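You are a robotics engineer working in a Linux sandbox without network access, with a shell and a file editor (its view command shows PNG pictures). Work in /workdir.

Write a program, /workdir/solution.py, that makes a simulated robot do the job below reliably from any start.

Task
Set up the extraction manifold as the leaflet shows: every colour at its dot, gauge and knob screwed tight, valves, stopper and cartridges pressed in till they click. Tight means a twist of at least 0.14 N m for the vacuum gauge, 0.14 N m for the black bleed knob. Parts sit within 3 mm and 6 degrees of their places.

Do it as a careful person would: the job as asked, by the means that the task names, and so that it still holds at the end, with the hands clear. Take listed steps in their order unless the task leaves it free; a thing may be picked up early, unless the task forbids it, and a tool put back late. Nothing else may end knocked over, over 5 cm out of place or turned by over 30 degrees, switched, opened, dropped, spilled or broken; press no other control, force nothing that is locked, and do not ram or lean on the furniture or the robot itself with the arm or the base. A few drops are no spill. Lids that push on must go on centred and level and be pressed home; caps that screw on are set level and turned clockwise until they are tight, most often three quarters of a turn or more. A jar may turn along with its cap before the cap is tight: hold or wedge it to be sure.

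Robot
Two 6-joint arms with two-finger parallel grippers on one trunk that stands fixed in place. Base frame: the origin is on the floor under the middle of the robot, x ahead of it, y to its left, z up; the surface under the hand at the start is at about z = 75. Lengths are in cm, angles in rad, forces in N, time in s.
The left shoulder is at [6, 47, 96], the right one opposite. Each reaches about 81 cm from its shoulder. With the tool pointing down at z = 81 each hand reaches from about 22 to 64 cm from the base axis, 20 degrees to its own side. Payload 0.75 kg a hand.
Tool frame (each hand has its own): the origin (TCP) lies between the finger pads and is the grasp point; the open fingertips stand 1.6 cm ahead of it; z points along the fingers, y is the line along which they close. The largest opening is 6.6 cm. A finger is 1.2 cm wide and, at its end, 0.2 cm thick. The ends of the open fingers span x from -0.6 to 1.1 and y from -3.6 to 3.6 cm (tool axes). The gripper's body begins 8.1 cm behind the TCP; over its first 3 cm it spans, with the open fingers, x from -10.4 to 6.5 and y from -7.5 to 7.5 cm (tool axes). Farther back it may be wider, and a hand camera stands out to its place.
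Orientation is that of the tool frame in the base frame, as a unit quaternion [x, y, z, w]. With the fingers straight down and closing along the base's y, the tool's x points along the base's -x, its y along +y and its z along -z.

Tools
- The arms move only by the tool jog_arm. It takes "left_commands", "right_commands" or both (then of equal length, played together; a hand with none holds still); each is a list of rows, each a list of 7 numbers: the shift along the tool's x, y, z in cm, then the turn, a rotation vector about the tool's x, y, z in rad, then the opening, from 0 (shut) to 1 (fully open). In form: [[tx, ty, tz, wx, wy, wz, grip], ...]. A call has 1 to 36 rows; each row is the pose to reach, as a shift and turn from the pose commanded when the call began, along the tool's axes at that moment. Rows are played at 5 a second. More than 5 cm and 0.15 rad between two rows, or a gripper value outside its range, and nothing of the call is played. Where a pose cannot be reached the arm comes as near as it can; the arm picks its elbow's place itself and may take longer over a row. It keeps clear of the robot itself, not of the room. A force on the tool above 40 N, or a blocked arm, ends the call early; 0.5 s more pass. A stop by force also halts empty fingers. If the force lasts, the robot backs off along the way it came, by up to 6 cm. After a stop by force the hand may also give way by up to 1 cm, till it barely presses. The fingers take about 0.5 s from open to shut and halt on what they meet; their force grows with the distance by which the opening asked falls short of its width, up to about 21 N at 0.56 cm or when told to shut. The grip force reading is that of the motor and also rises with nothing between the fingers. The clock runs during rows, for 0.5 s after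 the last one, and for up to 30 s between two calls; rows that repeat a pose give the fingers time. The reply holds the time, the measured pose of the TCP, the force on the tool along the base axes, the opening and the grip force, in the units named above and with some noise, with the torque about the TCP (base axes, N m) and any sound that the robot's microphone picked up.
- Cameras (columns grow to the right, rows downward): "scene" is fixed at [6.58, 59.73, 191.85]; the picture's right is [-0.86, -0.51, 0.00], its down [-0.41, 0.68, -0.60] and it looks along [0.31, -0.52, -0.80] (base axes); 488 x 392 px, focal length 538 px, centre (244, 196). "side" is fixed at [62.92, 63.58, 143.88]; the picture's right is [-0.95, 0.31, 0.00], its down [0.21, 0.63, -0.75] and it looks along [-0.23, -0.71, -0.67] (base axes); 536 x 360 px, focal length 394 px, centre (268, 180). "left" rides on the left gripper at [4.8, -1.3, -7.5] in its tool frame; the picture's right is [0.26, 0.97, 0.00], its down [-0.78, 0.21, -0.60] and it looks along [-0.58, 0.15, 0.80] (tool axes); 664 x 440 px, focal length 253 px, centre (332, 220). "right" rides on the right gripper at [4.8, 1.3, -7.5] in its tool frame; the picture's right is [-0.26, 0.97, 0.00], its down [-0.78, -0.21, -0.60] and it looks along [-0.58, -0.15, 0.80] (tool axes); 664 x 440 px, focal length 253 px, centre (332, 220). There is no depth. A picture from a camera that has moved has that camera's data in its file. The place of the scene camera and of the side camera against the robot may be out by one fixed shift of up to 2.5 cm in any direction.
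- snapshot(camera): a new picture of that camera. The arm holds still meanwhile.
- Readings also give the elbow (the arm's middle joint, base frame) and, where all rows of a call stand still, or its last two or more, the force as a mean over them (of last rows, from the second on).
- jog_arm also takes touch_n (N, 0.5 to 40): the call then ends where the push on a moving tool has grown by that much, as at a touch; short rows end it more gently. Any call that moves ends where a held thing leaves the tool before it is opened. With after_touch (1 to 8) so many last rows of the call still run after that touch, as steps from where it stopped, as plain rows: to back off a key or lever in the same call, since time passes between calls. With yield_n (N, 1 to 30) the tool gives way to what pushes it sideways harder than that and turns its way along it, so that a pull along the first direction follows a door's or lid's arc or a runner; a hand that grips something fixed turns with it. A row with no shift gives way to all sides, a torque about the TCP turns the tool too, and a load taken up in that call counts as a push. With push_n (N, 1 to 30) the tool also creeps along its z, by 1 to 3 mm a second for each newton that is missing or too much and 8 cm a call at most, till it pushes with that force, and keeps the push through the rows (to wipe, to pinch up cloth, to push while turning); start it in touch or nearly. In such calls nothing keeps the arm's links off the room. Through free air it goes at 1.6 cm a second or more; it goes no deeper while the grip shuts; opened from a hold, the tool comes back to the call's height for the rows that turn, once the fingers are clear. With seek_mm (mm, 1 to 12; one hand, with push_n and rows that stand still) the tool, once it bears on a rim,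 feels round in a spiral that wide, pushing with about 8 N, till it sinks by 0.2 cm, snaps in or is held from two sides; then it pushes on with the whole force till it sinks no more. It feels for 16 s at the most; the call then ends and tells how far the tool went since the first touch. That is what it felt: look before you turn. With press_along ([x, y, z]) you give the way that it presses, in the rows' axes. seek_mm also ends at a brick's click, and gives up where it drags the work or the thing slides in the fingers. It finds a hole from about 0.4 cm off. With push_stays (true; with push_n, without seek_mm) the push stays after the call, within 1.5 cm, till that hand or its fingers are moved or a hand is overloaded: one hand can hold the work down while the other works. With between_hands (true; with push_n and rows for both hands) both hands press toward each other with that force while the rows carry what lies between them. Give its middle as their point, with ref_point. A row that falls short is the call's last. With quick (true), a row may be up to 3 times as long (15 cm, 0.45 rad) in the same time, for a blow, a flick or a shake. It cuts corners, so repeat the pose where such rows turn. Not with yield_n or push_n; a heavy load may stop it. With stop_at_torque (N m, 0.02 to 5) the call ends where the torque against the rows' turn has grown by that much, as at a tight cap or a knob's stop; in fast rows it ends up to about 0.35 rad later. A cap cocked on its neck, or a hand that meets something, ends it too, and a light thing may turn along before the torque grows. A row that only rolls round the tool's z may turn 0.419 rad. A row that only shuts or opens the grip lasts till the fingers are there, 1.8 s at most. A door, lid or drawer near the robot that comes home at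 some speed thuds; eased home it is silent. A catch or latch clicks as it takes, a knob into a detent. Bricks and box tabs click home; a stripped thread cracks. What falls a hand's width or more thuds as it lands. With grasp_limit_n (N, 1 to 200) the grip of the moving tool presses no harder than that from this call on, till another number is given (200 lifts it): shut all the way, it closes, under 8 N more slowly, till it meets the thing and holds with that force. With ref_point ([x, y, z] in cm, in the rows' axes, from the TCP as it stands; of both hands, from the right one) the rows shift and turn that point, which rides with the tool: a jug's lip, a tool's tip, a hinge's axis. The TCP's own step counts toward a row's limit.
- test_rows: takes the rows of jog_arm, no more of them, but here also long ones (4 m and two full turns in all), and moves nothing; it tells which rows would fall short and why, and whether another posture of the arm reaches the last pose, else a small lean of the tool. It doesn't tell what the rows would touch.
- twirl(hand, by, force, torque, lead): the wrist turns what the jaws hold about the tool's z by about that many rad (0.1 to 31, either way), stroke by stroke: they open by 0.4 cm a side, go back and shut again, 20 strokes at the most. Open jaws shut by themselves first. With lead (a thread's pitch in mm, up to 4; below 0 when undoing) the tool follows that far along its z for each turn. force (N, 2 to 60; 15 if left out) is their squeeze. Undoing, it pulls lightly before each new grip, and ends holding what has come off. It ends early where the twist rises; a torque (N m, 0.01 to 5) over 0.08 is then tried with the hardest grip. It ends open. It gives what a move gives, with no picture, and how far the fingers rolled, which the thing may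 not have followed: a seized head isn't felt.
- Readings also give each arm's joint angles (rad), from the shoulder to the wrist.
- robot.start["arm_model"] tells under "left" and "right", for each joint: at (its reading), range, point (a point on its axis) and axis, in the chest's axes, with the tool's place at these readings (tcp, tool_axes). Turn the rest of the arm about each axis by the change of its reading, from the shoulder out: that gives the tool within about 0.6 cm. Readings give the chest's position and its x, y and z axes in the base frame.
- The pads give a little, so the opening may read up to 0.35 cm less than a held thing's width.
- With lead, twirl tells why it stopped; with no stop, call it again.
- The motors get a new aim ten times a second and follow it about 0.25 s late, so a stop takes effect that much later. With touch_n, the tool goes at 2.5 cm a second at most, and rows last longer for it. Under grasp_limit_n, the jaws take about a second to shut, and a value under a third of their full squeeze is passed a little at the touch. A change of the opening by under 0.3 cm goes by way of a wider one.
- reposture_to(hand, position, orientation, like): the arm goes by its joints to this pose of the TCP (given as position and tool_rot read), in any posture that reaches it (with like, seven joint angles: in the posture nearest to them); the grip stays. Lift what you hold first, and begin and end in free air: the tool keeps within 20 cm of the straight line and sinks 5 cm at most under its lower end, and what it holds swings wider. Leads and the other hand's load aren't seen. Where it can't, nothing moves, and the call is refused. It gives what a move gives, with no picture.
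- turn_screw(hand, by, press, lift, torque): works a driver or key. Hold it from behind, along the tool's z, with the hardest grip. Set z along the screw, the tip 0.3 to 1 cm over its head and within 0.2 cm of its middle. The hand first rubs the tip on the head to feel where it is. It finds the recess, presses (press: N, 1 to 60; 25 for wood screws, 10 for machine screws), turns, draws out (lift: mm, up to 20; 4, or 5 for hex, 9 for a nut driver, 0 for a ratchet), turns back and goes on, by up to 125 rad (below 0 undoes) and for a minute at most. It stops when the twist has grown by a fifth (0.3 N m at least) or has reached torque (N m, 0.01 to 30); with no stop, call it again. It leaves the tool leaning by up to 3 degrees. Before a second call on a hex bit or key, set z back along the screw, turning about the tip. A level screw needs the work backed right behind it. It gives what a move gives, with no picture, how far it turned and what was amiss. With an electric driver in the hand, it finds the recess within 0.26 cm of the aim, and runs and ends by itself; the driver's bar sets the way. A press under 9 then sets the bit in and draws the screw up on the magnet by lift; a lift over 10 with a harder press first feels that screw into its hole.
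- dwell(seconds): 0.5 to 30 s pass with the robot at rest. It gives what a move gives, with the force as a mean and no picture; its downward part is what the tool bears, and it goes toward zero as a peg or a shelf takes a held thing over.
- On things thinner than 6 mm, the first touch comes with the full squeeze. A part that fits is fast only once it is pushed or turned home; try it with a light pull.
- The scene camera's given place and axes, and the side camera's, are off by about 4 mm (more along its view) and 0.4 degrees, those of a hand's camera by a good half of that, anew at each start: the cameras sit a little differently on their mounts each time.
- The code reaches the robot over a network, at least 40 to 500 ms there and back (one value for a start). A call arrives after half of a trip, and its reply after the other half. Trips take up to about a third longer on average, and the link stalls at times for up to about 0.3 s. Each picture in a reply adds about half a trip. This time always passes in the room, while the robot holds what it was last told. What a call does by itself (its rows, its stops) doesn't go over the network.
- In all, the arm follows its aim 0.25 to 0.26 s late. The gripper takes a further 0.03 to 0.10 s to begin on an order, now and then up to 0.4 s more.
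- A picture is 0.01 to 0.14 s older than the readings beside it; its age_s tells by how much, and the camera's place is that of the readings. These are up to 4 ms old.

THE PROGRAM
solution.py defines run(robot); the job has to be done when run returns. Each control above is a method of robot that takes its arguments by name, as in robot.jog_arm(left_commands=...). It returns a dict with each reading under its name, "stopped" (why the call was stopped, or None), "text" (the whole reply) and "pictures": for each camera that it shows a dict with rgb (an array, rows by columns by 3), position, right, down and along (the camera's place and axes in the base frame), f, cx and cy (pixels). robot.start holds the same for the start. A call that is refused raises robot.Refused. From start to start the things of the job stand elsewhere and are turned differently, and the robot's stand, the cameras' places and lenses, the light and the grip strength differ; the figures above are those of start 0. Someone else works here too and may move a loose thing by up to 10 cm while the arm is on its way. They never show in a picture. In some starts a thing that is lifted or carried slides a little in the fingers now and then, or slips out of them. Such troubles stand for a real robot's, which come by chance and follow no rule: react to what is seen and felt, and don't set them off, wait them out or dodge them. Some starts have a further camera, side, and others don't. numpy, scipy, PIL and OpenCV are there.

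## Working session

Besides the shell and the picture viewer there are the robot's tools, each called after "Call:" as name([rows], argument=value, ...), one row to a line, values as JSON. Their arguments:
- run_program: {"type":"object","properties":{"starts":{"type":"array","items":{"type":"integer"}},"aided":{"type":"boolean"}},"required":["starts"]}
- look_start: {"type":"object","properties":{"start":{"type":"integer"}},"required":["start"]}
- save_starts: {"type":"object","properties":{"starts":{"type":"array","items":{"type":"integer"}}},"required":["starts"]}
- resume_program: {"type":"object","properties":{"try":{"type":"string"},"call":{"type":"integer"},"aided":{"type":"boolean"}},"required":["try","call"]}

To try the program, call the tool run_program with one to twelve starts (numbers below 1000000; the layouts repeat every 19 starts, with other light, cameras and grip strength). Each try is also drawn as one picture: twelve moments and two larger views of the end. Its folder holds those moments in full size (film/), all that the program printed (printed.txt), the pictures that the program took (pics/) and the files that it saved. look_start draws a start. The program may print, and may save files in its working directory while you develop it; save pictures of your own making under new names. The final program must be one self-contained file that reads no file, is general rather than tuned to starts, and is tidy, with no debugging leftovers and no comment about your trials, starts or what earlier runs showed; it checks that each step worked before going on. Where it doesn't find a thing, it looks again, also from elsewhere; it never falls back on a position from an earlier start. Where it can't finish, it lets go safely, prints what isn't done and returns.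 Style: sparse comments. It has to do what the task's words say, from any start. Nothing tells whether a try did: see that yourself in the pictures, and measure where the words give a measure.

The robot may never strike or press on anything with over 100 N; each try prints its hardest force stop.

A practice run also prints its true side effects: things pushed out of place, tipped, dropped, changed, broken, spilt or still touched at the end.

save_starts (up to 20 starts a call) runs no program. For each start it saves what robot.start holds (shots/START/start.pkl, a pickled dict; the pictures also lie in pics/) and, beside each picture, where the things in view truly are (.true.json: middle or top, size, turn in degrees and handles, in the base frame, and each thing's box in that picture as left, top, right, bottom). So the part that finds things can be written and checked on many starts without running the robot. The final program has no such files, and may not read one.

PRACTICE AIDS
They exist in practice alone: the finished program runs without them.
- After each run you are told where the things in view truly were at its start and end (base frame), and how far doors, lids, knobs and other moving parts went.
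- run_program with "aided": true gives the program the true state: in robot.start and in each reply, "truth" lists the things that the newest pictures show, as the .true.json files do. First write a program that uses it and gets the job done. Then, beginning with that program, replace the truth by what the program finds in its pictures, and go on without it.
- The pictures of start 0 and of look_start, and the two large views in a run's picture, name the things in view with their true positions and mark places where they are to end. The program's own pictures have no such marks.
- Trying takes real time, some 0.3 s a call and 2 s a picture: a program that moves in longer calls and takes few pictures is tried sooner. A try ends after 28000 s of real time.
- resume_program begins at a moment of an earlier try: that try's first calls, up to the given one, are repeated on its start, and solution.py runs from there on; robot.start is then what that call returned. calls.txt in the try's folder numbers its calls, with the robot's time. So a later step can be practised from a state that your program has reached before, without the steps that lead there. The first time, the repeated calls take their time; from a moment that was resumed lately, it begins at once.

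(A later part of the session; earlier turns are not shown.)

```bash
cd /workdir/dev; cat p6_job.py
```

```text
# ---------------------------------------------------------------- the job

SCREW_PLACE, FILL_PLACE = np.array([26.5, 12., np.pi / 2]), np.array([26.5, -2.5, np.pi / 2])
VIEWS = {"left": [(52, 17, 0.4), (55, 20, -1.4), (62, 4, -0.5), (40, -8, -1.)],
         "right": [(57, -38, -0.6), (57, -40, 1.4), (58, -18, 0.6), (40, -12, 1.)]}
SEARCH_VIEWS = [(0., 31), (0.7, 37), (-0.7, 27)]
# How the lid lies when one side of its plug rides on the chamber's rim.
ON_THE_RIM = [frame([0.6 * u, 0.6 * v, PLUG / 2], spin([v * PLUG / 9.4, -u * PLUG / 22, 0]))
              for u, v in ((1, 0), (-1, 0), (0, 1), (0, -1))]
SEAT_SPREAD = np.diag(np.square([0.4, 0.4, 0.15, 0.012, 0.012, 0.02]))


def view(target, facing, distance, tilt=0.55):
    """The tool pose from which the hand camera has the target in the free part of its picture."""
    T = tool([0, 0, 0], facing, tilt - 0.33)
    return shifted(T, target - distance * (np.sin(tilt) * flat(facing) - np.cos(tilt) * UP) - at(T, [4.8, 0, -7.5]))


def upright(T, hold, tip):
    """The tool pose near T in which a held part stands upright with its lower end at `tip`."""
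    axis = np.cross(T[:3, :3] @ hold[:3, 2], UP)
    R = spin(axis / np.sinc(np.arcsin(np.linalg.norm(axis)) / np.pi)) @ T[:3, :3]
    return frame(tip - R @ hold[:3, 3], R)


def holding(part, P, facing, lean):
    """The tool pose that has a part standing at P between its pads."""
    return pinch(at(P, [0, 0, part.grasp]), facing, lean, 0.05 if part.kind in PORTS else 0.27)


def cheapest(option):
    return option[0]


class Hands:
    """Looking, travelling, gripping and dragging."""

    def __init__(self, robot):
        self.link = Link(robot)
        self.left, self.right = self.arms = [Arm(self.link, name) for name in ("left", "right")]
        self.world = World(self.link, self.arms)
        self.drags, self.searches, self.shot, self.taken_at, self.patience = 0, 0, None, None, 20

    def rest_pose(self, arm):
        side = np.sign(arm.shoulder[1])
        return tool([30, 42 * side, 104], -0.2 * side)

    def use(self, arm):
        for other in self.arms:
            if other is not arm and np.linalg.norm(other.pose[:3, 3] - self.rest_pose(other)[:3, 3]) > 4:
                self.travel(other, self.rest_pose(other))

    def within_reach(self, arm, T):
        for _ in range(30):
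            if arm.solve(T, 0., 0.5) is not None:
                return T
            T = shifted(T, -0.7 * flat(arm.bearing(at(T, [0, 0, -HAND]))))
        raise Trouble(f"the {arm.name} arm cannot get near {np.round(T[:3, 3], 1)}")

    def outline(self, arm):
        points = hand_points(min(arm.read("opening"), FULL_OPEN))
        return points if arm.load is None else np.vstack([points, at(arm.hold, shell(arm.load.blocks))])

    def clear(self, arm, T):
        """T, or a pose near it that is within reach and over all that stands there."""
        ground = Ground(self.world, 1.2)
        for _ in range(2):
            T = self.within_reach(arm, shifted(T, max(ground.depth(at(T, self.outline(arm))).max() + 1.5, 0) * UP))
        return T

    def travel(self, arm, T, step=4.):
        """Rises, crosses over all that stands in the way, and sinks to T."""
        if arm.unsure:
            self.go(arm, self.clear(arm, arm.pose))
            before = arm.pose  #D
            arm.reposture(arm.command)
            note('resync', nudge(before, arm.pose, before[:3, 3]))  #D
        start, end = arm.joints, arm.solve(T)
        if end is None:
            raise Trouble(f"the {arm.name} arm cannot reach {np.round(T[:3, 3], 1)}")
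        ground, points = Ground(self.world, 1.2), self.outline(arm)
        n = int(np.abs((end - start) * [55, 35, 35, 20, 20, 12]).max() / 2) + 2
        poses = [arm.skew(q) @ arm.forward(q) for q in np.linspace(start, end, n)]
        for _ in range(2):
            need = np.array([P[2, 3] + max(ground.depth(at(P, points)).max() + 1.5, 0) for P in poses])
            need = np.max([need, np.r_[need[1:], 0], np.r_[0, need[:-1]]], 0)
            need = np.minimum(np.maximum.accumulate(need), np.maximum.accumulate(need[::-1])[::-1])
            poses = [self.within_reach(arm, shifted(P, (z - P[2, 3]) * UP)) for P, z in zip(poses, need)]
        poses = poses[:-1:2] + poses[-1:]
        ends = [self.within_reach(arm, shifted(P, t * (Q[2, 3] - P[2, 3]) * UP))
                for P, Q in ((arm.pose, poses[0]), (T, poses[-1])) for t in (0.5, 0.75)]
        rising = ends[:2] if poses[0][2, 3] - arm.pose[2, 3] > 6 else []
        sinking = ends[:1:-1] if poses[-1][2, 3] - T[2, 3] > 6 else []
        self.go(arm, *rising, *poses, *sinking, T, step=step)

    def go(self, arm, *poses, step=3.):
        self.check(arm, arm.move(*poses, step=step))

    def check(self, arm, stopped):
        load = arm.load
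        if load is not None and (arm.read("opening") < 0.3 or "left the tool" in str(stopped)):
            arm.load = None
            if isinstance(load, Part):
                load.rest(None, arm.pose @ arm.hold)
            else:
                self.world.put(load, arm.pose @ arm.hold, 2., 0.2)
            self.let_go(arm, arm.read("opening") + 1.1)
            self.rise(arm, 7)
            arm.jaws(FULL_OPEN)
            checkpoint(self, 'dropped ' + load.name)  #D
            raise Trouble(f"the {load.name} slipped out of the fingers")
        if stopped:
            raise Trouble(f"the {arm.name} arm was stopped: {stopped}")

    def look(self, arm, *things):
        """Takes a picture and updates the things from it. Returns those that it showed."""
        self.shot = self.world.snap(arm)
        seen = [thing for thing in things if self.world.sight(arm, self.shot, thing)]
        note('look', arm.name, [t.name[:3] + ('+' if t in seen else '-') for t in things], *[self.world.x[self.world.index[t]] for t in seen[:2]])  #D
        return seen

    def look_at(self, arm, target, facing, distance, *things):
        self.use(arm)
        self.travel(arm, self.clear(arm, view(np.array(target, float), facing, distance)), 4.5)
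        return self.look(arm, *things)

    def nearer_arm(self, point):
        return min(self.arms, key=lambda arm: np.linalg.norm(arm.shoulder[:2] - point[:2]))

    def find(self, thing):
        """Looks for a thing where it was, then from all round."""
        world, group = self.world, self.world.joined(thing)
        if thing.known:
            p = at(world.pose(thing), [0, 0, 3])
            arm = self.nearer_arm(p)
            for turn, distance in ((0, 34), (0.6, 40), (-0.6, 30)):
                if self.look_at(arm, p, arm.bearing(p) + turn, distance, *group):
                    return
        turn, distance = SEARCH_VIEWS[self.searches % len(SEARCH_VIEWS)]
        self.searches += 1
        for x, y in [(x, y) for y in (-15, -35, 8, 28) for x in (40, 63)]:
            arm = self.nearer_arm(np.array([x, y]))
            if self.look_at(arm, [x, y, world.bench + 2], arm.bearing([x, y]) * 0.6 + turn, distance, *group):
                return
        raise Trouble(f"the {thing.name} is not to be seen")

    def look_round(self, arm, point, distance):
        """Pictures of a point from three sides, each with its camera's pose."""
        self.searches += 1
        views = []
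        for turn in np.array([-0.8, 0, 0.8]) + 0.25 * np.sin(2 * self.searches):
            self.look_at(arm, point, arm.bearing(point) + turn, distance, self.world.chamber, self.world.stand)
            views.append((self.shot, arm.camera(self.shot.T)))
        return views

    def find_fallen(self, thing):
        """Finds how the rack or the lid lies after it has left the fingers."""
        world = self.world
        thing.lie, thing.level, thing.tilt = LOST, 0., np.eye(4)
        p = at(world.pose(thing), [0, 0, 9])
        for arm in sorted(self.arms, key=lambda arm: arm is not self.nearer_arm(p)):
            T = world.seek_fallen(self.look_round(arm, p, 30), thing)
            if T is not None:
                world.put(thing, T, 0.3, 0.03)
                on_bench = T[2, 3] < world.bench + 0.6 and T[2, 2] > 0.99
                thing.lie, thing.tilt = (FLAT, np.eye(4)) if on_bench else (ASKEW, inv(world.pose(thing)) @ T)
                return
        self.find(thing)
        thing.lie = FLAT

    def find_stray(self, part):
        """Looks for the knob or the gauge on the bench, round about where it was last and then closely."""
        world, last = self.world, np.r_[at(part.place, part.head)[:2], self.world.bench + 2]
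        part.rest(None, part.place)
        for shift in ([0, 0, 0], [0, 18, 0], [0, -18, 0], [15, 0, 0]):
            p = last + shift
            for distance, span in ((30, 14), (20, 0)):
                T = world.seek_stray(self.look_round(self.nearer_arm(p), p, distance), part, p, span)
                if T is None:
                    break
                p = at(T, part.head)
            else:
                part.place, part.stray = T, True
                return
        raise Impasse(f"the {part.name} is lost")

    def survey(self):
        world = self.world
        for arm in self.arms:
            arm.reposture(arm.solve(self.rest_pose(arm)))
        for arm in self.arms:
            for x, y, facing in VIEWS[arm.name]:
                self.look_at(arm, [x, y, world.bench + 2], facing, 38, *world.things)
        for thing in world.things:
            if not thing.known:
                self.find(thing)
        for arm, holder in ((self.right, world.valves), (self.left, world.tubes)):
            self.use(arm)
            p = at(world.pose(holder), [0, 0, 24]) - [8, 0, 0]
            for turn in (-2., -0.7, 0.7, 2.):
                self.travel(arm, self.within_reach(arm, tool(p, arm.bearing(p) + turn)))
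                self.look(arm, *(thing for thing in world.things if not thing.loose))
            note('mount', arm.errors[21:24], np.sqrt(np.diag(world.P))[world.index[arm][21:24]])  #D

    def close_in(self, arm, thing, aim, heights, part=None):
        """Comes down on the pose that `aim` gives, looking at the thing from a far and a near height."""
        planned, bias = aim(), np.zeros(3)
        far, near = -heights[0] * planned[:3, 2], heights[1] * unit(UP - planned[:3, 2])

        def seen_from(move, offset):
            move(arm, self.within_reach(arm, shifted(aim(), offset)))
            seen = self.look(arm, thing or self.world.stand)
            located = part is not None and self.world.locate(arm, self.shot, part)
            if gap(planned, aim()) > 2.5:
                raise Trouble(f"the {(thing or part).name} has moved")
            return bool(seen) if thing else located

        if not (seen_from(self.travel, far) and seen_from(self.go, near)):
            if thing:
                self.find(thing)
                self.use(arm)
            if not (seen_from(self.travel, far) + seen_from(self.go, near) or part):
                raise Trouble(f"the {thing.name} is not where it was")
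        for _ in range(3):
            self.go(arm, shifted(aim(), bias), step=1.5)
            off = (arm.pose - aim())[:3, 3]
            note('at', off)  #D
            if np.linalg.norm(off * [1, 1, 0.7]) < 0.4:
                return
            bias -= 0.7 * off * (off[2] < 0.4)
            seen_from(self.go, near)
        self.go(arm, shifted(aim(), bias), step=1.5)

    def close(self, arm, width):
        before, opening = arm.read("opening"), arm.jaws(width + 0.25, 0)
        arm.unsure = True
        note('close', width, opening, arm.read('grip_force'))  #D
        if not width - 0.55 < opening < width + 0.3:
            arm.jaws(before)
            raise Trouble(f"the {arm.name} fingers closed to {opening} cm instead of {width}")

    def take_hold(self, thing, grip):
        arm = grip.arm
        self.use(arm)
        arm.jaws(grip.opening)
        self.close_in(arm, thing, lambda: self.world.pose(thing) @ grip.T, (9, 3.5))
        self.close(arm, grip.width)

    def drag(self, thing, grips, wish, shortfall, enough):
        world = self.world
        for _ in range(8):
            if shortfall(world.x[world.index[thing]]) <= enough:
                return
            self.drags += 1
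            grip, way = plan_drag(world, thing, grips, wish, shortfall, self.drags)
            note('drag', thing.name, grip.arm.name, grip.T[:3, 3], grip.facing, grip.lean, grip.motion, way[0], way[-1], plan_drag.best[0], len(plan_drag.best[3]))  #D
            arm, first = grip.arm, world.pose(thing)
            self.take_hold(thing, grip)
            error = world.pose(thing)[:3, 3] - first[:3, 3]
            poses = [frame([x, y, world.bench + 0.1] + error * (1 - k / len(way)), rot_z(yaw))
                     for k, (x, y, yaw) in enumerate(way)]
            try:
                self.go(arm, *[T @ grip.T for T in poses], step=1.2)
            finally:
                arm.relax()
                note('dragged', arm.pose[:3, 3] - (poses[-1] @ grip.T)[:3, 3], arm.read('opening'))  #D
                world.put(thing, arm.pose @ inv(grip.T), 0.7, 0.06)
                arm.jaws(grip.opening)
            self.travel(arm, self.within_reach(arm, shifted(arm.pose, 9 * UP)))
            if not self.look(arm, thing):
                self.find(thing)
        raise Trouble(f"the {thing.name} does not follow the hand")

    def best_hold(self, arm, part, P, lean, rise, ground):
        """The cost and facing of the best way to hold a part that stands at P."""
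        points, out = hand_points(part.width + 0.9), []
        for facing in arm.bearing(P[:3, 3]) + np.linspace(-1.5, 1.5, 31):
            T = holding(part, P, facing, lean)
            wrist = at(T, [0, 0, -HAND]) - arm.shoulder
            far, roll = np.linalg.norm(wrist + rise * UP), abs(wrap(facing - heading(wrist)))
            touching = [np.sqrt((g.depth(at(T, points)) > -0.1).sum()) for g in ground]
            beyond = far > WRIST_REACH or (lean > 0 and roll > 1.2)
            out.append((1e3 * beyond + roll + 10 * touching[0] + touching[1], facing))
        return min(out)

    def pick(self, arm, part, goal, headroom):
        """Grips a part and draws it out of its holder. Returns a tool pose that would hold it at the goal."""
        world = self.world
        self.use(arm)
        rise = 0 if part.home in (None, world.lid) else part.home.mouth - part.home.seat + 0.9
        ground, options = [Ground(world, margin, part) for margin in (0.2, 0.7)], []
        for lean in np.arange(0, 0.75, 0.07):
            taking, here = self.best_hold(arm, part, world.where(part), lean, rise, ground)
            setting, there = self.best_hold(arm, part, goal, lean, headroom, ground)
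            options.append((taking + setting + 8 * lean, lean, here, there))
        cost, lean, here, there = min(options)
        note('pick', part.name, round(cost, 1), lean, round(here, 2), round(there, 2))  #D
        if cost > 1e3:
            raise Trouble(f"the {part.name} is out of reach")
        arm.jaws(part.width + 1.3)
        self.close_in(arm, part.home, lambda: holding(part, world.where(part), here, lean), (10, 3.2), part)
< truncated lines 304-634 >
..., np.array(twists))  #D
        return False

    def fetch(self, thing, drags, lifts):
        """Drags the rack or the lid until a hand can lift it and set it on the chamber, and lifts it."""
        world = self.world
        if thing.lie in (LOST, SEATED):
            self.find_fallen(thing)
        self.find(world.chamber)
        if thing.lie == FLAT:
            self.move_chamber(FILL_PLACE)
            self.find(thing)
        goal = world.x[world.index[world.chamber]]
        lifts = [g for g in lifts if g.strain(goal, world.bench + RIM + 1)[0] == 0]
        if not lifts:
            raise Trouble("the chamber is out of reach")

        def shortfalls(states):
            ground, level = Ground(world, 1., thing), world.bench + thing.level - 0.1
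            return np.array([g.strain(states, world.bench + 7)[0] +
                             np.sqrt((ground.depth(carried(states, g.points, level)) > 0).sum(-1)) for g in lifts])

        if thing.lie == FLAT:
            self.drag(thing, drags, goal + [17, 0, 0], lambda states: shortfalls(states).min(0), 0.8)
            state = world.x[world.index[thing]]
            costs = 10 * shortfalls(state) + [g.strain(state, world.bench)[1] for g in lifts]
        else:
            costs = [sum(g.arm.strain(shifted(world.pose(thing) @ g.T, z * UP)) for z in (0, 12)) for g in lifts]
            thing.lie = LOST
        grip = lifts[np.argmin(np.add(costs, [2 * g.strain(goal, world.bench + RIM)[1] for g in lifts]))]
        note('lift', thing.name, grip.arm.name, grip.facing, np.array(costs))  #D
        arm, p = grip.arm, at(world.pose(world.chamber), [0, 0, 6])
        self.look_at(arm, p, arm.bearing(p), 28, world.chamber)
        self.take_hold(thing, grip)
        P = world.pose(thing)
        thing.known, thing.lie, thing.tilt = False, LOST, np.eye(4)
        self.lift(arm, thing, P, 2.5)
        checkpoint(self, thing.name + ' held')  #D
        for aside in (11, 15, 8):
            self.travel(arm, self.clear(arm, shifted(self.thing_aim(arm, RIM)(1.5), [aside, 0, 0])))
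            if self.look(arm, *world.joined(world.chamber)):
                break
        return arm

    def check_seat(self, thing):
        """Whether the rack or the lid lies level and at its full depth. Notes its tilt where it does not."""
        world = self.world
        p = at(world.pose(world.chamber), [0, 0, thing.level + 3])
        arm, corners = self.nearer_arm(p), [[x, y, 0] for x in (-9, 9) for y in (-4, 4)]
        tall = sum(part.kind == "cartridge" for part in thing.parts) > 2
        starts, heights = [np.eye(4)] + ON_THE_RIM * tall, []
        for turn in (0.4, -0.4, 0.9):
            self.look_at(arm, p, arm.bearing(p) + turn, 28, world.chamber)
            thing.tilt = np.eye(4)
            T, C, others = world.pose(thing), arm.camera(self.shot.T), world.scenery(thing)
            fit = best_fit(Fit(self.shot, C, thing.solids, T @ S, SEAT_SPREAD, at(T, [0, 0, 2]), others) for S in starts)
            raised = at(fit.T, corners)[:, 2] - world.bench - thing.level
            note('seat', thing.name, round(fit.share, 2), round(fit.count), raised, fit.T[:2, 3] - world.pose(world.chamber)[:2, 3])  #D
            if fit.share > 0.55 and fit.count > 30:
                world.put(thing, fit.T, 0.2, 0.02)
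                heights.append(raised.max())
                if np.mean(heights) < 0.35:
                    self.look(arm, thing)
                    thing.doubtful = False
                    return True
                thing.tilt = inv(world.pose(thing)) @ fit.T
        return False

    def settled(self, thing, level):
        """Whether the rack or the lid, let go over the chamber, has come to lie in its place."""
        world = self.world
        thing.lie, thing.level, thing.tilt = LOST, level, np.eye(4)
        for _ in range(2):
            world.put(thing, world.pose(world.chamber), 0.2, 0.02)
            if self.check_seat(thing):
                thing.lie = SEATED
                return True
            self.find(world.chamber)
        return False

    def in_place(self, thing, level):
        world = self.world
        if thing.lie == LOST:
            self.find_fallen(thing)
        return gap(world.pose(thing), world.pose(world.chamber) @ frame(level * UP)) < 1.3 and self.settled(thing, level)

    def dip(self, arm, aim):
        """Starts the rack in with one corner first, and levels it along the walls."""
        world = self.world
        side = np.sign(at(inv(world.pose(world.chamber)), arm.shoulder)) * [1, 1, 0]
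        corner = side * [10.5, 4.1, 0]

        def pose(roll, pitch, inward, depth):
            T = frame(corner - inward * side + (RIM - depth) * UP, spin([-side[1] * roll, side[0] * pitch, 0]))
            return world.pose(world.chamber) @ T @ frame(-corner) @ inv(arm.hold)

        for _ in range(3):
            self.travel(arm, self.within_reach(arm, aim(3.5)), 2.)
            self.review(arm)
            self.go(arm, pose(0.22, 0.08, 0.45, -0.9), pose(0.22, 0.08, 0.45, 0.85), pose(0.22, 0.08, -0.3, 0.9),
                    pose(0.22, 0, -0.3, 1.), pose(0.1, 0, -0.3, 1.1), pose(0, 0, -0.1, 1.3), aim(-1.5), step=0.4)
            self.review(arm)
            note('dipped', self.offset(arm, aim), (arm.pose @ arm.hold)[:2, 2], arm.read('opening'))  #D
            if at(arm.pose @ arm.hold, shell(world.rack.body[:1]))[:, 2].max() < world.bench + RIM - 0.4:
                return
        raise Trouble("the rack does not go in")

    def set_rack(self):
        world, rack, chamber = self.world, self.world.rack, self.world.chamber
        drags = [Grip(arm, [end * 10.1, 0, 7.3], side * np.pi / 2, lean, 0.4, 2.4)
                 for arm, end, side, lean in itertools.product(self.arms, (1, -1), (1, -1), (0, 0.3, 0.55))]
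        lifts = [Grip(arm, [0, 0, RACK_TOP + 0.2], facing, 0, 3.9, 5.4) for arm in self.arms for facing in (0, np.pi)]
        if self.in_place(rack, FLOOR):
            return
        arm = self.fetch(rack, drags, lifts)
        aim = self.thing_aim(arm, RIM)
        self.dip(arm, aim)
        # Any deeper, and the backs of the fingers wedge between the walls.
        self.go(arm, aim(FLOOR - RIM + 1.4), step=1.)
        note('down', self.offset(arm, aim), arm.read('opening'))  #D
        if self.offset(arm, aim)[2] > FLOOR - RIM + 2.6:
            raise Trouble("the rack sticks in the chamber")
        self.let_go(arm, 4.35)
        note('open', arm.read('opening'))  #D
        world.put(rack, world.pose(chamber))
        self.rise(arm, 8)
        if not self.settled(rack, FLOOR):
            raise Trouble("the rack is not seated")

    def set_tube(self, colour):
        world, arm, rack = self.world, self.left, self.world.rack
        if rack.lie != SEATED:
            raise Impasse("the rack is not in the chamber")
        part, seat = world.parts[f"{colour} tube"], frame([DOTS[colour], 0, TUBE_SEAT])
        self.recover(part, rack, seat[:3, 3])
        T = self.pick(arm, part, world.pose(rack) @ seat, RIM - FLOOR + 0.5)
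        aim = self.part_aim(arm, rack, [DOTS[colour], 0, RACK_TOP], T)
        self.enter(arm, rack, aim, 5.5, 1.5)
        self.go(arm, aim(TUBE_SEAT + 0.1 - RACK_TOP), step=0.8)
        note('down', self.offset(arm, aim))  #D
        self.let_go(arm, part.width + 0.9)
        part.rest(rack, seat)
        self.rise(arm, 5)
        if self.inspect(arm, part)[2] > 0.5:
            raise Trouble(f"the {part.name} stands too high")

    def set_lid(self):
        world, lid, chamber = self.world, self.world.lid, self.world.chamber
        drags = [Grip(arm, [end * 8, 0, SOCKET_TOP + 0.15], facing, lean, 1.22, 2.2) for arm, end, facing, lean in
                 itertools.product(self.arms, (1, -1), np.arange(12) * np.pi / 6, (0, 0.3, 0.55, 0.78))]
        lifts = [Grip(arm, [0, 0, 2.55], facing, 0, 2.9, 4.6) for arm in self.arms for facing in (0, np.pi)]
        if len(world.rack.parts) < len(COLOURS):
            raise Impasse("not all the tubes are in the chamber")
        if self.in_place(lid, RIM - PLUG):
            return
        arm = self.fetch(lid, drags, lifts)
        aim = self.thing_aim(arm, RIM)
        self.enter(arm, chamber, aim, 2.5, PLUG + 0.15)
        self.check(arm, arm.lean_on(6))
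        note('down', self.offset(arm, aim), arm.read('opening'))  #D
        self.let_go(arm, 4.6)
        world.put(lid, world.pose(chamber))
        self.rise(arm, 5)
        if not self.settled(lid, RIM - PLUG):
            raise Trouble("the lid is not seated")

    def reseat_lid(self):
        """Slides a lid that has come to ride on the rim downhill, by its stopper or a valve, until it drops in."""
        world, lid = self.world, self.world.lid
        if not lid.parts:
            return self.set_lid()
        for _ in range(4):
            if self.check_seat(lid):
                return
            self.find(lid)
            if lid.tilt[2, 2] < 1:
                part = min(lid.parts, key=lambda part: part.length)
                arm, seat = self.nearer_arm(world.where(part)[:3, 3]), part.place
                downhill = flat(heading(world.pose(lid)[:2, 2]))
                try:
                    self.pick(arm, part, world.where(part), 0)
                    T = shifted(arm.pose, (world.bench + lid.level + seat[2, 3] - (arm.pose @ arm.hold)[2, 3]) * UP)
                    self.check(arm, arm.press(arm.pose, 2, [shifted(T, 0.9 * downhill)], 0.2))
                    arm.relax()
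                    self.check(arm, arm.lean_on(8, 0.1))
                finally:
                    self.let_go(arm, part.width + 1.1)
                    part.rest(lid, seat)
                self.rise(arm, 4)
                lid.tilt = np.eye(4)
                world.put(lid, shifted(world.pose(lid), 0.5 * downhill), 0.5, 0.03)
        raise Impasse("the lid is not seated")

    def click_in(self, arm, aim):
        """Presses harder and harder, short of what would make the part slide in the fingers."""
        clicks = self.link.clicks
        self.go(arm, aim(min(self.offset(arm, aim)[2], -0.5)), step=0.3)
        note('entered', self.offset(arm, aim))  #D
        for force, sink in ((5, 0.2), (2.5, 0.1), (3, 0), (3, 0)):
            if self.link.clicks == clicks and np.linalg.norm(self.offset(arm, aim)[:2]) < 0.35:
                self.check(arm, arm.lean_on(force, sink))

    def popped(self):
        return self.link.clicks < sum(part.clicked for part in self.world.parts.values())

    def plug(self, part):
        world, arm, lid = self.world, self.right, self.world.lid
        name, mouth = part.name, np.array([DOTS[part.colour or "black"], 0, SOCKET_TOP])
        if lid.lie == FLAT:
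            raise Impasse("the lid is not on the chamber")
        if lid.lie != SEATED or lid.doubtful:
            self.reseat_lid()
        if part.kind == "cartridge":
            valve = world.parts[f"{part.colour} valve"]
            if valve.home is not lid:
                raise Impasse(f"the {valve.name} is missing")
            mouth[2] += valve.length - TIP
        self.recover(part, lid, mouth - TIP * UP)
        inside, clicks = part.home is lid, self.link.clicks
        aim = self.part_aim(arm, lid, mouth, self.pick(arm, part, world.pose(lid) @ frame(mouth), 3))
        # A part that has gone in is never drawn out again, since the lid would come up with it.
        for first in (4, 2.5, 2.5, 2.5, 2.5):
            if not inside:
                self.bring(arm, lid, aim, (first, 1.3, 0.3))
                if np.linalg.norm(self.offset(arm, aim)[:2]) > 0.2:
                    continue
            if not part.clicked or self.popped():
                self.click_in(arm, aim)
                arm.relax()
            part.clicked |= self.link.clicks > clicks
            note('clicked' if part.clicked else 'no click', self.offset(arm, aim))  #D
            if part.clicked:
                inside = True
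                break
            self.review(arm, lid)
            inside = inside or self.offset(arm, aim)[2] < -0.15
        if not inside:
            raise Trouble(f"the {name} does not go in")
        for _ in range(2):
            straight = aim(self.offset(arm, aim)[2])
            if np.linalg.norm((arm.pose - straight)[:2, 3]) > 0.13:
                self.go(arm, straight)
                note('straightened', self.offset(arm, aim))  #D
        self.leave(arm, part, lid, frame(mouth - TIP * UP))
        off = self.inspect(arm, part)
        if not part.clicked:
            raise Trouble(f"the {name} has not clicked")
        if np.linalg.norm(off[:2]) > 0.22:
            raise Trouble(f"the {name} leans")
        part.place = frame(mouth - TIP * UP)

    def look_over(self):
        """Makes sure that the last parts have left the lid and the earlier ones as they were."""
        arm, lid = self.right, self.world.lid
        if lid.lie != SEATED:
            raise Impasse("the lid is not on the chamber")
        self.reseat_lid()
        self.use(arm)
        for part in [part for part in lid.parts if part.kind != "valve"]:
            if self.popped() or (part.kind == "cartridge" and np.linalg.norm(self.inspect(arm, part)[:2]) > 0.27):
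                self.plug(part)
        if self.popped():
            raise Trouble("a part has come loose")

    def far_first(self, arm, colours):
        T = self.world.pose(self.world.chamber)
        return sorted(colours, key=lambda colour: -np.linalg.norm(at(T, [DOTS[colour], 0, 0]) - arm.shoulder))

    def steps(self):
        parts = self.world.parts
        yield "finding the knob", self.find_knob
        for name in PORTS:
            yield f"screwing the {name} on", self.screw, name
        yield "setting the rack in", self.set_rack
        for colour in self.far_first(self.left, COLOURS):
            yield f"setting the {colour} tube in", self.set_tube, colour
        yield "setting the lid on", self.set_lid
        names = ["stopper" if colour == "black" else f"{colour} valve" for colour in self.far_first(self.right, DOTS)]
        for name in names + [f"{colour} cartridge" for colour in self.far_first(self.right, COLOURS)]:
            yield f"pressing the {name} in", self.plug, parts[name]
        yield "checking the manifold", self.look_over

    def attempt(self, title, step, *arguments):
        for _ in range(8):
            try:
                step(*arguments)
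                return True
            except Exception as trouble:
                print(f"{title}: {trouble}")
                note('TROUBLE', title, trouble, '' if isinstance(trouble, Trouble) else traceback.format_exc())  #D
                self.clear_hands()
                self.patience -= 1
                if isinstance(trouble, Impasse) or self.patience <= 0:
                    break
        return False

    def withdraw(self):
        for arm in self.arms:
            self.travel(arm, self.rest_pose(arm))
```

```bash
cd /workdir/dev; sed -n 300,640p p6_job.py
```

```text
        if cost > 1e3:
            raise Trouble(f"the {part.name} is out of reach")
        arm.jaws(part.width + 1.3)
        self.close_in(arm, part.home, lambda: holding(part, world.where(part), here, lean), (10, 3.2), part)
        part.rest(None, world.where(part))
        self.close(arm, part.width)
        self.lift(arm, part, part.place, rise)
        return holding(part, goal, there, lean)

    def lift(self, arm, load, P, rise):
        hold = inv(arm.pose) @ P
        aside = at(hold, [0, 0, load.grasp])[1]
        arm.load, arm.hold, self.taken_at = load, shifted(hold, [0, -aside, 0]), arm.pose
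        if rise:
            self.rise(arm, rise)
        self.review(arm)

    def review(self, arm, *things):
        """Looks at how the load sits in the fingers."""
        self.look(arm, *things)
        self.world.in_hand(arm, self.shot)

    def part_aim(self, arm, thing, mouth, T):
        return lambda height: upright(T, arm.hold, at(self.world.pose(thing), mouth) + height * UP)

    def thing_aim(self, arm, level):
        return lambda height: self.world.pose(self.world.chamber) @ frame((level + height) * UP) @ inv(arm.hold)

    def offset(self, arm, aim):
        """How far the lower end of the load is from the mouth that it is aimed at."""
        return (arm.pose @ arm.hold)[:3, 3] - (aim(0) @ arm.hold)[:3, 3]

    def bring(self, arm, thing, aim, heights):
        """Carries the load over its place and lowers it, looking from each height but the last."""
        if np.linalg.norm(self.offset(arm, aim)[:2]) > 1.5:
            self.travel(arm, self.within_reach(arm, aim(heights[0])))
        else:
            self.go(arm, self.within_reach(arm, aim(heights[0])), step=1.)
        for k, height in enumerate(heights[1:]):
            before = aim(0)
            self.review(arm, thing)
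            if thing.astray:
                self.find(thing)
                self.use(arm)
            if gap(before, aim(0)) > 0.8 or gap(arm.pose, aim(heights[k])) > 4:
                self.travel(arm, self.within_reach(arm, aim(heights[k])), 1.5)
                self.review(arm, thing)
            self.go(arm, self.within_reach(arm, aim(height)), step=0.7)
        note('miss', self.offset(arm, aim), unspin((arm.pose @ inv(aim(0)))[:3, :3]))  #D

    def enter(self, arm, thing, aim, first, depth):
        """Starts the load into its opening, feeling round for it where it stands on the edge."""
        for height in (first, 2.5, 2.5):
            self.bring(arm, thing, aim, (height, 1.4, 0.4))
            self.go(arm, aim(-depth), step=0.4)
            note('entered', self.offset(arm, aim))  #D
            if self.offset(arm, aim)[2] > -0.6 * depth:
                ring = [shifted(aim(-depth), 0.35 * flat(a)) for a in np.arange(9) * np.pi / 4]
                self.check(arm, arm.press(aim(-depth), 1, ring + [aim(-depth)]))
                note('felt', self.offset(arm, aim))  #D
            if self.offset(arm, aim)[2] < -0.6 * depth:
                return
        raise Trouble(f"the {arm.load.name} does not go in")

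    def let_go(self, arm, width):
        arm.relax()
        arm.jaws(width)
        arm.load = None

    def rise(self, arm, height):
        self.go(arm, self.within_reach(arm, shifted(arm.pose, height * UP)), step=1.5)

    def leave(self, arm, part, home, place):
        """Lets go of a part and rises. A cartridge's flange may cling to a finger, and comes off it only sideways."""
        self.let_go(arm, part.width + 1.1)
        part.rest(home, place)
        if part.kind == "cartridge":
            ground = Ground(self.world, 0.15, part)
            way = [shifted(arm.pose, d * flat(heading(arm.pose[:2, 0]))) for d in (0.9, 1.8, 2.7)]
            note('leave', max(ground.depth(at(T, self.outline(arm))).max() for T in way))  #D
            if all(ground.depth(at(T, self.outline(arm))).max() < 0 for T in way):
                self.go(arm, *way)
        self.rise(arm, 4)

    def inspect(self, arm, part):
        """How far from its seat a part stands that was just let go. It counts as lost where it is not seen."""
        world, thing, seat = self.world, part.home, part.place
        for turn in (None, 0.5, -0.5):
            if turn is None:
                self.look(arm, thing)
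            else:
                if thing.astray:
                    self.find(thing)
                p = at(world.where(part), [0, 0, part.grasp])
                self.look_at(arm, p, arm.bearing(p) + turn, 18, thing)
            if world.locate(arm, self.shot, part, 0, 0.08, 0.25, 0.05):
                note('inspect', at(part.place, [0, 0, part.grasp]) - at(seat, [0, 0, part.grasp]))  #D
                return at(part.place, [0, 0, part.grasp]) - at(seat, [0, 0, part.grasp])
        part.rest(None, world.where(part))
        raise Trouble(f"the {part.name} is not in its place")

    def put_back(self, arm, T):
        """Stands the held part in its place in the holder."""
        part = arm.load
        holder, seat = part.slot
        aim = self.part_aim(arm, holder, np.r_[seat[:2], holder.mouth], T)
        self.enter(arm, holder, aim, 4, min(holder.mouth - holder.seat, 1.5))
        self.go(arm, aim(holder.seat - holder.mouth + 0.1), step=0.7)
        self.leave(arm, part, holder, frame(seat))

    def turn_up(self, part):
        """Turns a stray part as far toward upright as a wrist allows and sets it on free bench. False without room."""
        world, P, opening = self.world, part.place, part.width + 1.8
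        ground, points, leans = Ground(world, 0.5, part), hand_points(opening), np.arange(-0.8, 0.85, 0.1)
        head, tilt, rests = at(P, part.head), np.arccos(np.clip(P[2, 2], -1, 1)), part.resting_tilts
        ways, room = np.arange(12) * np.pi / 6, Ground(world, 4., part)
        spots = [np.array([x, y, world.bench]) for x in (37, 40, 43, 46) for y in range(0, 31, 5)]
        spots = [p for p in spots if room.depth(p + UP) < 0 and self.left.strain(tool(p, self.left.bearing(p))) < 1e3]

        def cost(arm, T):
            if (ground.depth(at(T, points)) + 0.1 * (1.7 - points[:, 2])).max() > 0:
                return 1e3
            return arm.strain(T) + arm.strain(shifted(T, 8 * UP))

        @functools.lru_cache(None)
        def setting(arm, lean, height):
            poses = [pinch(p + height * UP, way, lean) for p in spots for way in ways]
            return min(((cost(arm, T) + 0.02 * np.linalg.norm(T[:3, 3] - head), T) for T in poses), key=cheapest, default=(1e3, None))

        options, facings = [], heading(P[:2, 2]) + (ways[::6] if np.sin(tilt) > 0.3 else ways)
        for arm, facing, lean in itertools.product(self.arms, facings, leans):
            raised = max(1.25 - part.head_height(tilt), 0)
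            T = pinch(head + raised * UP, facing, lean)
            taking = cost(arm, T) + 2 * (arm is not self.nearer_arm(head))
            for after in leans if taking < 1e3 else ():
                hold = inv(pinch(raised * UP, facing, lean)) @ shifted(P, -head)
                Q = pinch(np.zeros(3), 0, after) @ hold
                new = np.arccos(np.clip(Q[2, 2], -1, 1))
                rest = rests[np.abs(rests - new).argmin()]
                if abs(new - rest) < 0.2 and (rest < tilt - 0.3 or rest == 0):
                    putting, S = setting(arm, after, round(part.head_height(new) - at(Q, part.head)[2], 1))
                    options.append((taking + putting + 20 * rest + 15 * abs(new - rest), arm, T, S))
        total, arm, T, S = min(options, key=cheapest, default=[1e3] * 4)
        note('turn up', round(total, 1), round(tilt, 2), *([arm.name, T[:3, 2], S[:3, 2], S[:3, 3]] if total < 1e3 else []))  #D
        if total >= 1e3:
            return False
        self.use(arm)
        arm.jaws(opening)
        self.travel(arm, self.within_reach(arm, shifted(T, 5 * unit(UP - T[:3, 2]))))
        self.go(arm, T, step=1.)
        part.rest(None, P)
        self.close(arm, part.width)
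        arm.load, arm.hold, self.taken_at = part, inv(arm.pose) @ P, arm.pose
        self.travel(arm, shifted(S, 4 * UP))
        self.go(arm, shifted(S, (at(S @ inv(T), head) - at(S @ arm.hold, part.head))[2] * UP - 0.1 * UP), step=0.6)
        note('set down', (arm.pose @ arm.hold)[:3, 2:], arm.read('opening'))  #D
        part.place = arm.pose @ arm.hold
        self.let_go(arm, opening)
        self.rise(arm, 6)
        return True

    def stand_up(self, part):
        """Finds the knob or the gauge that has fallen, and stands it on its nut where the left hand can take it."""
        world = self.world
        for _ in range(6):
            self.find_stray(part)
            upright_place = frame(at(part.place, part.head) - part.head)
            ground = [Ground(world, margin, part) for margin in (0.5, 1.)]
            if part.place[2, 2] > 0.96 and self.best_hold(self.left, part, upright_place, 0, 4, ground)[0] < 2:
                part.place = upright_place
                return
            if not self.turn_up(part):
                self.move_chamber(FILL_PLACE + [0, 27 if part.place[1, 3] < SCREW_PLACE[1] else -5, 0])
        raise Impasse(f"the {part.name} does not stand up")

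    def recover(self, part, thing, seat):
        """Looks whether a lost part stands where it was to go or in its holder, or has fallen on the bench."""
        world, last = self.world, part.place
        for home, place, needed in ((thing, seat, 2), (*part.slot, 1)) * (part.home is None):
            self.find(home)
            part.rest(home, frame(place))
            p = at(world.where(part), [0, 0, part.grasp])
            arm, sightings = self.nearer_arm(p), 0
            for turn in (0.5, -0.5):
                self.look_at(arm, p, arm.bearing(p) + turn, 20, home)
                sightings += world.locate(arm, self.shot, part, 0, 0.2, 0.4, 0.05)
            if sightings >= needed:
                return
            part.rest(None, last)
        if part.home is None:
            if part.kind not in PORTS:
                raise Impasse(f"the {part.name} is lost")
            self.stand_up(part)

    def clear_hands(self):
        """After a trouble: puts down what is still held and lifts the hands clear."""
        for arm in self.arms:
            try:
                if arm.load is not None:
                    self.go(arm, self.clear(arm, arm.pose), step=1.)
                    if isinstance(arm.load, Part):
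                        self.put_back(arm, self.taken_at)
                    else:
                        self.travel(arm, self.taken_at)
                        self.world.put(arm.load, arm.pose @ arm.hold, 0.5, 0.05)
            except Exception as trouble:
                print(f"clearing the {arm.name} hand: {trouble}")
                note('TROUBLE', traceback.format_exc()[-400:])  #D
            try:
                if isinstance(arm.load, Part):
                    arm.load.rest(None, arm.pose @ arm.hold)
                if arm.grip == 0:
                    self.let_go(arm, arm.read("opening") + 1.1)
                if self.clear(arm, arm.pose)[2, 3] > arm.pose[2, 3] + 0.1:
                    self.go(arm, self.clear(arm, arm.pose), step=1.)
            except Exception as trouble:
                print(f"clearing the {arm.name} hand: {trouble}")
                note('TROUBLE', traceback.format_exc()[-400:])  #D


class Job(Hands):
    def move_chamber(self, wish):
        chamber, grips, z = self.world.chamber, [], RIM - 1.3
        for arm, side, flip in itertools.product(self.arms, (1, -1), (0, np.pi)):
            grips += [Grip(arm, [x, side * 4.59, z], flip, 0, 0.6, 3., "slide") for x in (-6, 0, 6)]
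            grips += [Grip(arm, [side * 10.97, 0, z], flip + np.pi / 2, 0, 0.6, 3., motion)
                      for motion in ("slide", (-side * 9.8, 0, 0))]

        def shortfall(states):
            off = states - wish
            distance, turn = np.hypot(off[..., 0], off[..., 1]), np.abs(wrap(2 * off[..., 2]))
            return np.maximum(distance - 0.3, 0) + 15 * np.maximum(turn - 0.3, 0)

        self.drag(chamber, grips, wish, shortfall, 1.8)

    def find_knob(self):
        world, arm = self.world, self.left
        knob = world.parts["knob"] = Part("knob")
        knob.rest(world.stand, frame([-3.5, 0, world.stand.seat]))
        sightings = 0
        for turn in (0.9, -0.9, 0.3, -0.3):
            p = at(world.where(knob), [0, 0, 2])
            self.look_at(arm, p, arm.bearing(p) + turn, 22, world.stand)
            sightings += world.locate(arm, self.shot, knob, 2.)
            if sightings == 2:
                break
        if not sightings:
            knob.rest(None, world.where(knob))

    def start_thread(self, arm, part, stud):
        world, chamber, depth = self.world, self.world.chamber, THREADS[part.kind][0]
        T = self.pick(arm, part, world.pose(chamber) @ frame(stud), 1.)
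        T = frame(T[:3, 3], rot_z(arm.bearing(T[:3, 3]) + 1.1 - heading(-T[:2, 0])) @ T[:3, :3])
        aim = self.part_aim(arm, chamber, stud, T)
        for first in (6, 2.5, 2.5, 2.5, 2.5, 2.5):
            self.bring(arm, chamber, aim, (first, 1.5, 0.3))
            if np.linalg.norm(self.offset(arm, aim)[:2]) > 0.22:
                continue
            self.go(arm, aim(-depth), step=0.3)
            self.check(arm, arm.lean_on(3))
            note('set on', self.offset(arm, aim))  #D
            pivot = at(world.pose(chamber), stud)
            turning = [nudged(aim(-depth), np.r_[0, 0, 0, 0, 0, -a], pivot) for a in np.arange(22) * 0.11]
            arm.relax()
            self.check(arm, arm.press(turning[0], 3, turning[1:]))
            self.review(arm, chamber)
            off = self.offset(arm, aim)
            note('started', off)  #D
            if -depth - 0.35 < off[2] < -0.45 * depth and np.linalg.norm(off[:2]) < 0.5:
                part.rest(chamber, frame(stud - depth * UP))
                return self.let_go(arm, part.width + 1.1)
            arm.relax()
            self.go(arm, *turning[::-1], nudged(turning[0], np.r_[0, 0, 0, 0, 0, 0.4], pivot))
        raise Trouble(f"the {part.name} does not take its thread")

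    def regrip(self, arm, part, stud):
        """Rolls the open hand back and centres it on the part."""
        world = self.world
        if arm.roll(-2.6, stop_at_torque=0.2):
            self.rise(arm, 4)
            arm.roll(-2.6)
        world.loosen(world.chamber, 0.25, 0.02)
        self.look(arm, world.chamber)
        if not world.locate(arm, self.shot, part, 0, 0.2, 0.3):
            self.rise(arm, 4)
            self.inspect(arm, part)
        p = at(world.where(part), [0, 0, part.grasp + 0.05])
        part.place = frame([*stud[:2], part.place[2, 3]])
        T = pinch(p, arm.bearing(p) + 2.6, 0, 0)
        note('stroke', part.place[2, 3] - stud[2], nudge(T, arm.pose, p))  #D
        if np.linalg.norm(arm.pose[:2, 3] - T[:2, 3]) > 1.5:
            self.travel(arm, shifted(T, 3 * UP))
        if np.abs(nudge(T, arm.pose, p) * [1, 1, 0.6, 5, 5, 0]).max() > 0.15:
            self.go(arm, shifted(T, 0.6 * UP), T, step=0.5)

    def screw(self, name):
        world, arm, chamber = self.world, self.left, self.world.chamber
        part, stud = world.parts[name], np.array([PORTS[name], 0, STUD_TOP])
        self.recover(part, chamber, stud - THREADS[name][0] * UP)
        if part.home is not chamber:
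            self.move_chamber(SCREW_PLACE)
            self.start_thread(arm, part, stud)
        else:
            p = at(world.where(part), [0, 0, part.grasp + 4])
            self.travel(arm, pinch(p, arm.bearing(p) + 2.6, 0, 0))
        for _ in range(12):
            self.regrip(arm, part, stud)
            arm.jaws(0, limit=40 / part.width)
            if arm.roll(2.6, 0.25, stop_at_torque=0.08) and self.tighten(arm):
                break
            self.let_go(arm, part.width + 1.5)
        else:
            raise Trouble(f"the {name} does not get tight")
        self.let_go(arm, part.width + 1.1)
        self.rise(arm, 5)
        self.inspect(arm, part)
        note('screwed', part.place[2, 3] - stud[2])  #D
        part.place = frame([*stud[:2], part.place[2, 3]])
        if part.place[2, 3] > stud[2] - THREADS[name][1] + 0.2:
            raise Trouble(f"the {name} binds before it is home")

    def tighten(self, arm):
        """Turns on with the hardest grip, to the thread's hard end or until the twist has long been well above tight."""
        arm.jaws(0)
        twists = []
        while arm.command[5] < ROLL_LIMIT:
            self.check(arm, arm.roll(arm.command[5] + 0.02))
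            twists.append(arm.twist)
            at_end = len(twists) > 1 and twists[-1] > 0.42 and sum(twists[-2:]) > 0.75
            if at_end or (len(twists) >= 30 and np.mean(twists[-30:]) > 0.21):
                note('tighten', arm.read('grip_force'), np.array(twists))  #D
                return True
            if len(twists) > 8 and np.mean(twists[-6:]) < 0.1:
                break
        note('not tight', np.array(twists))  #D
        return False

    def fetch(self, thing, drags, lifts):
        """Drags the rack or the lid until a hand can lift it and set it on the chamber, and lifts it."""
        world = self.world
        if thing.lie in (LOST, SEATED):
```

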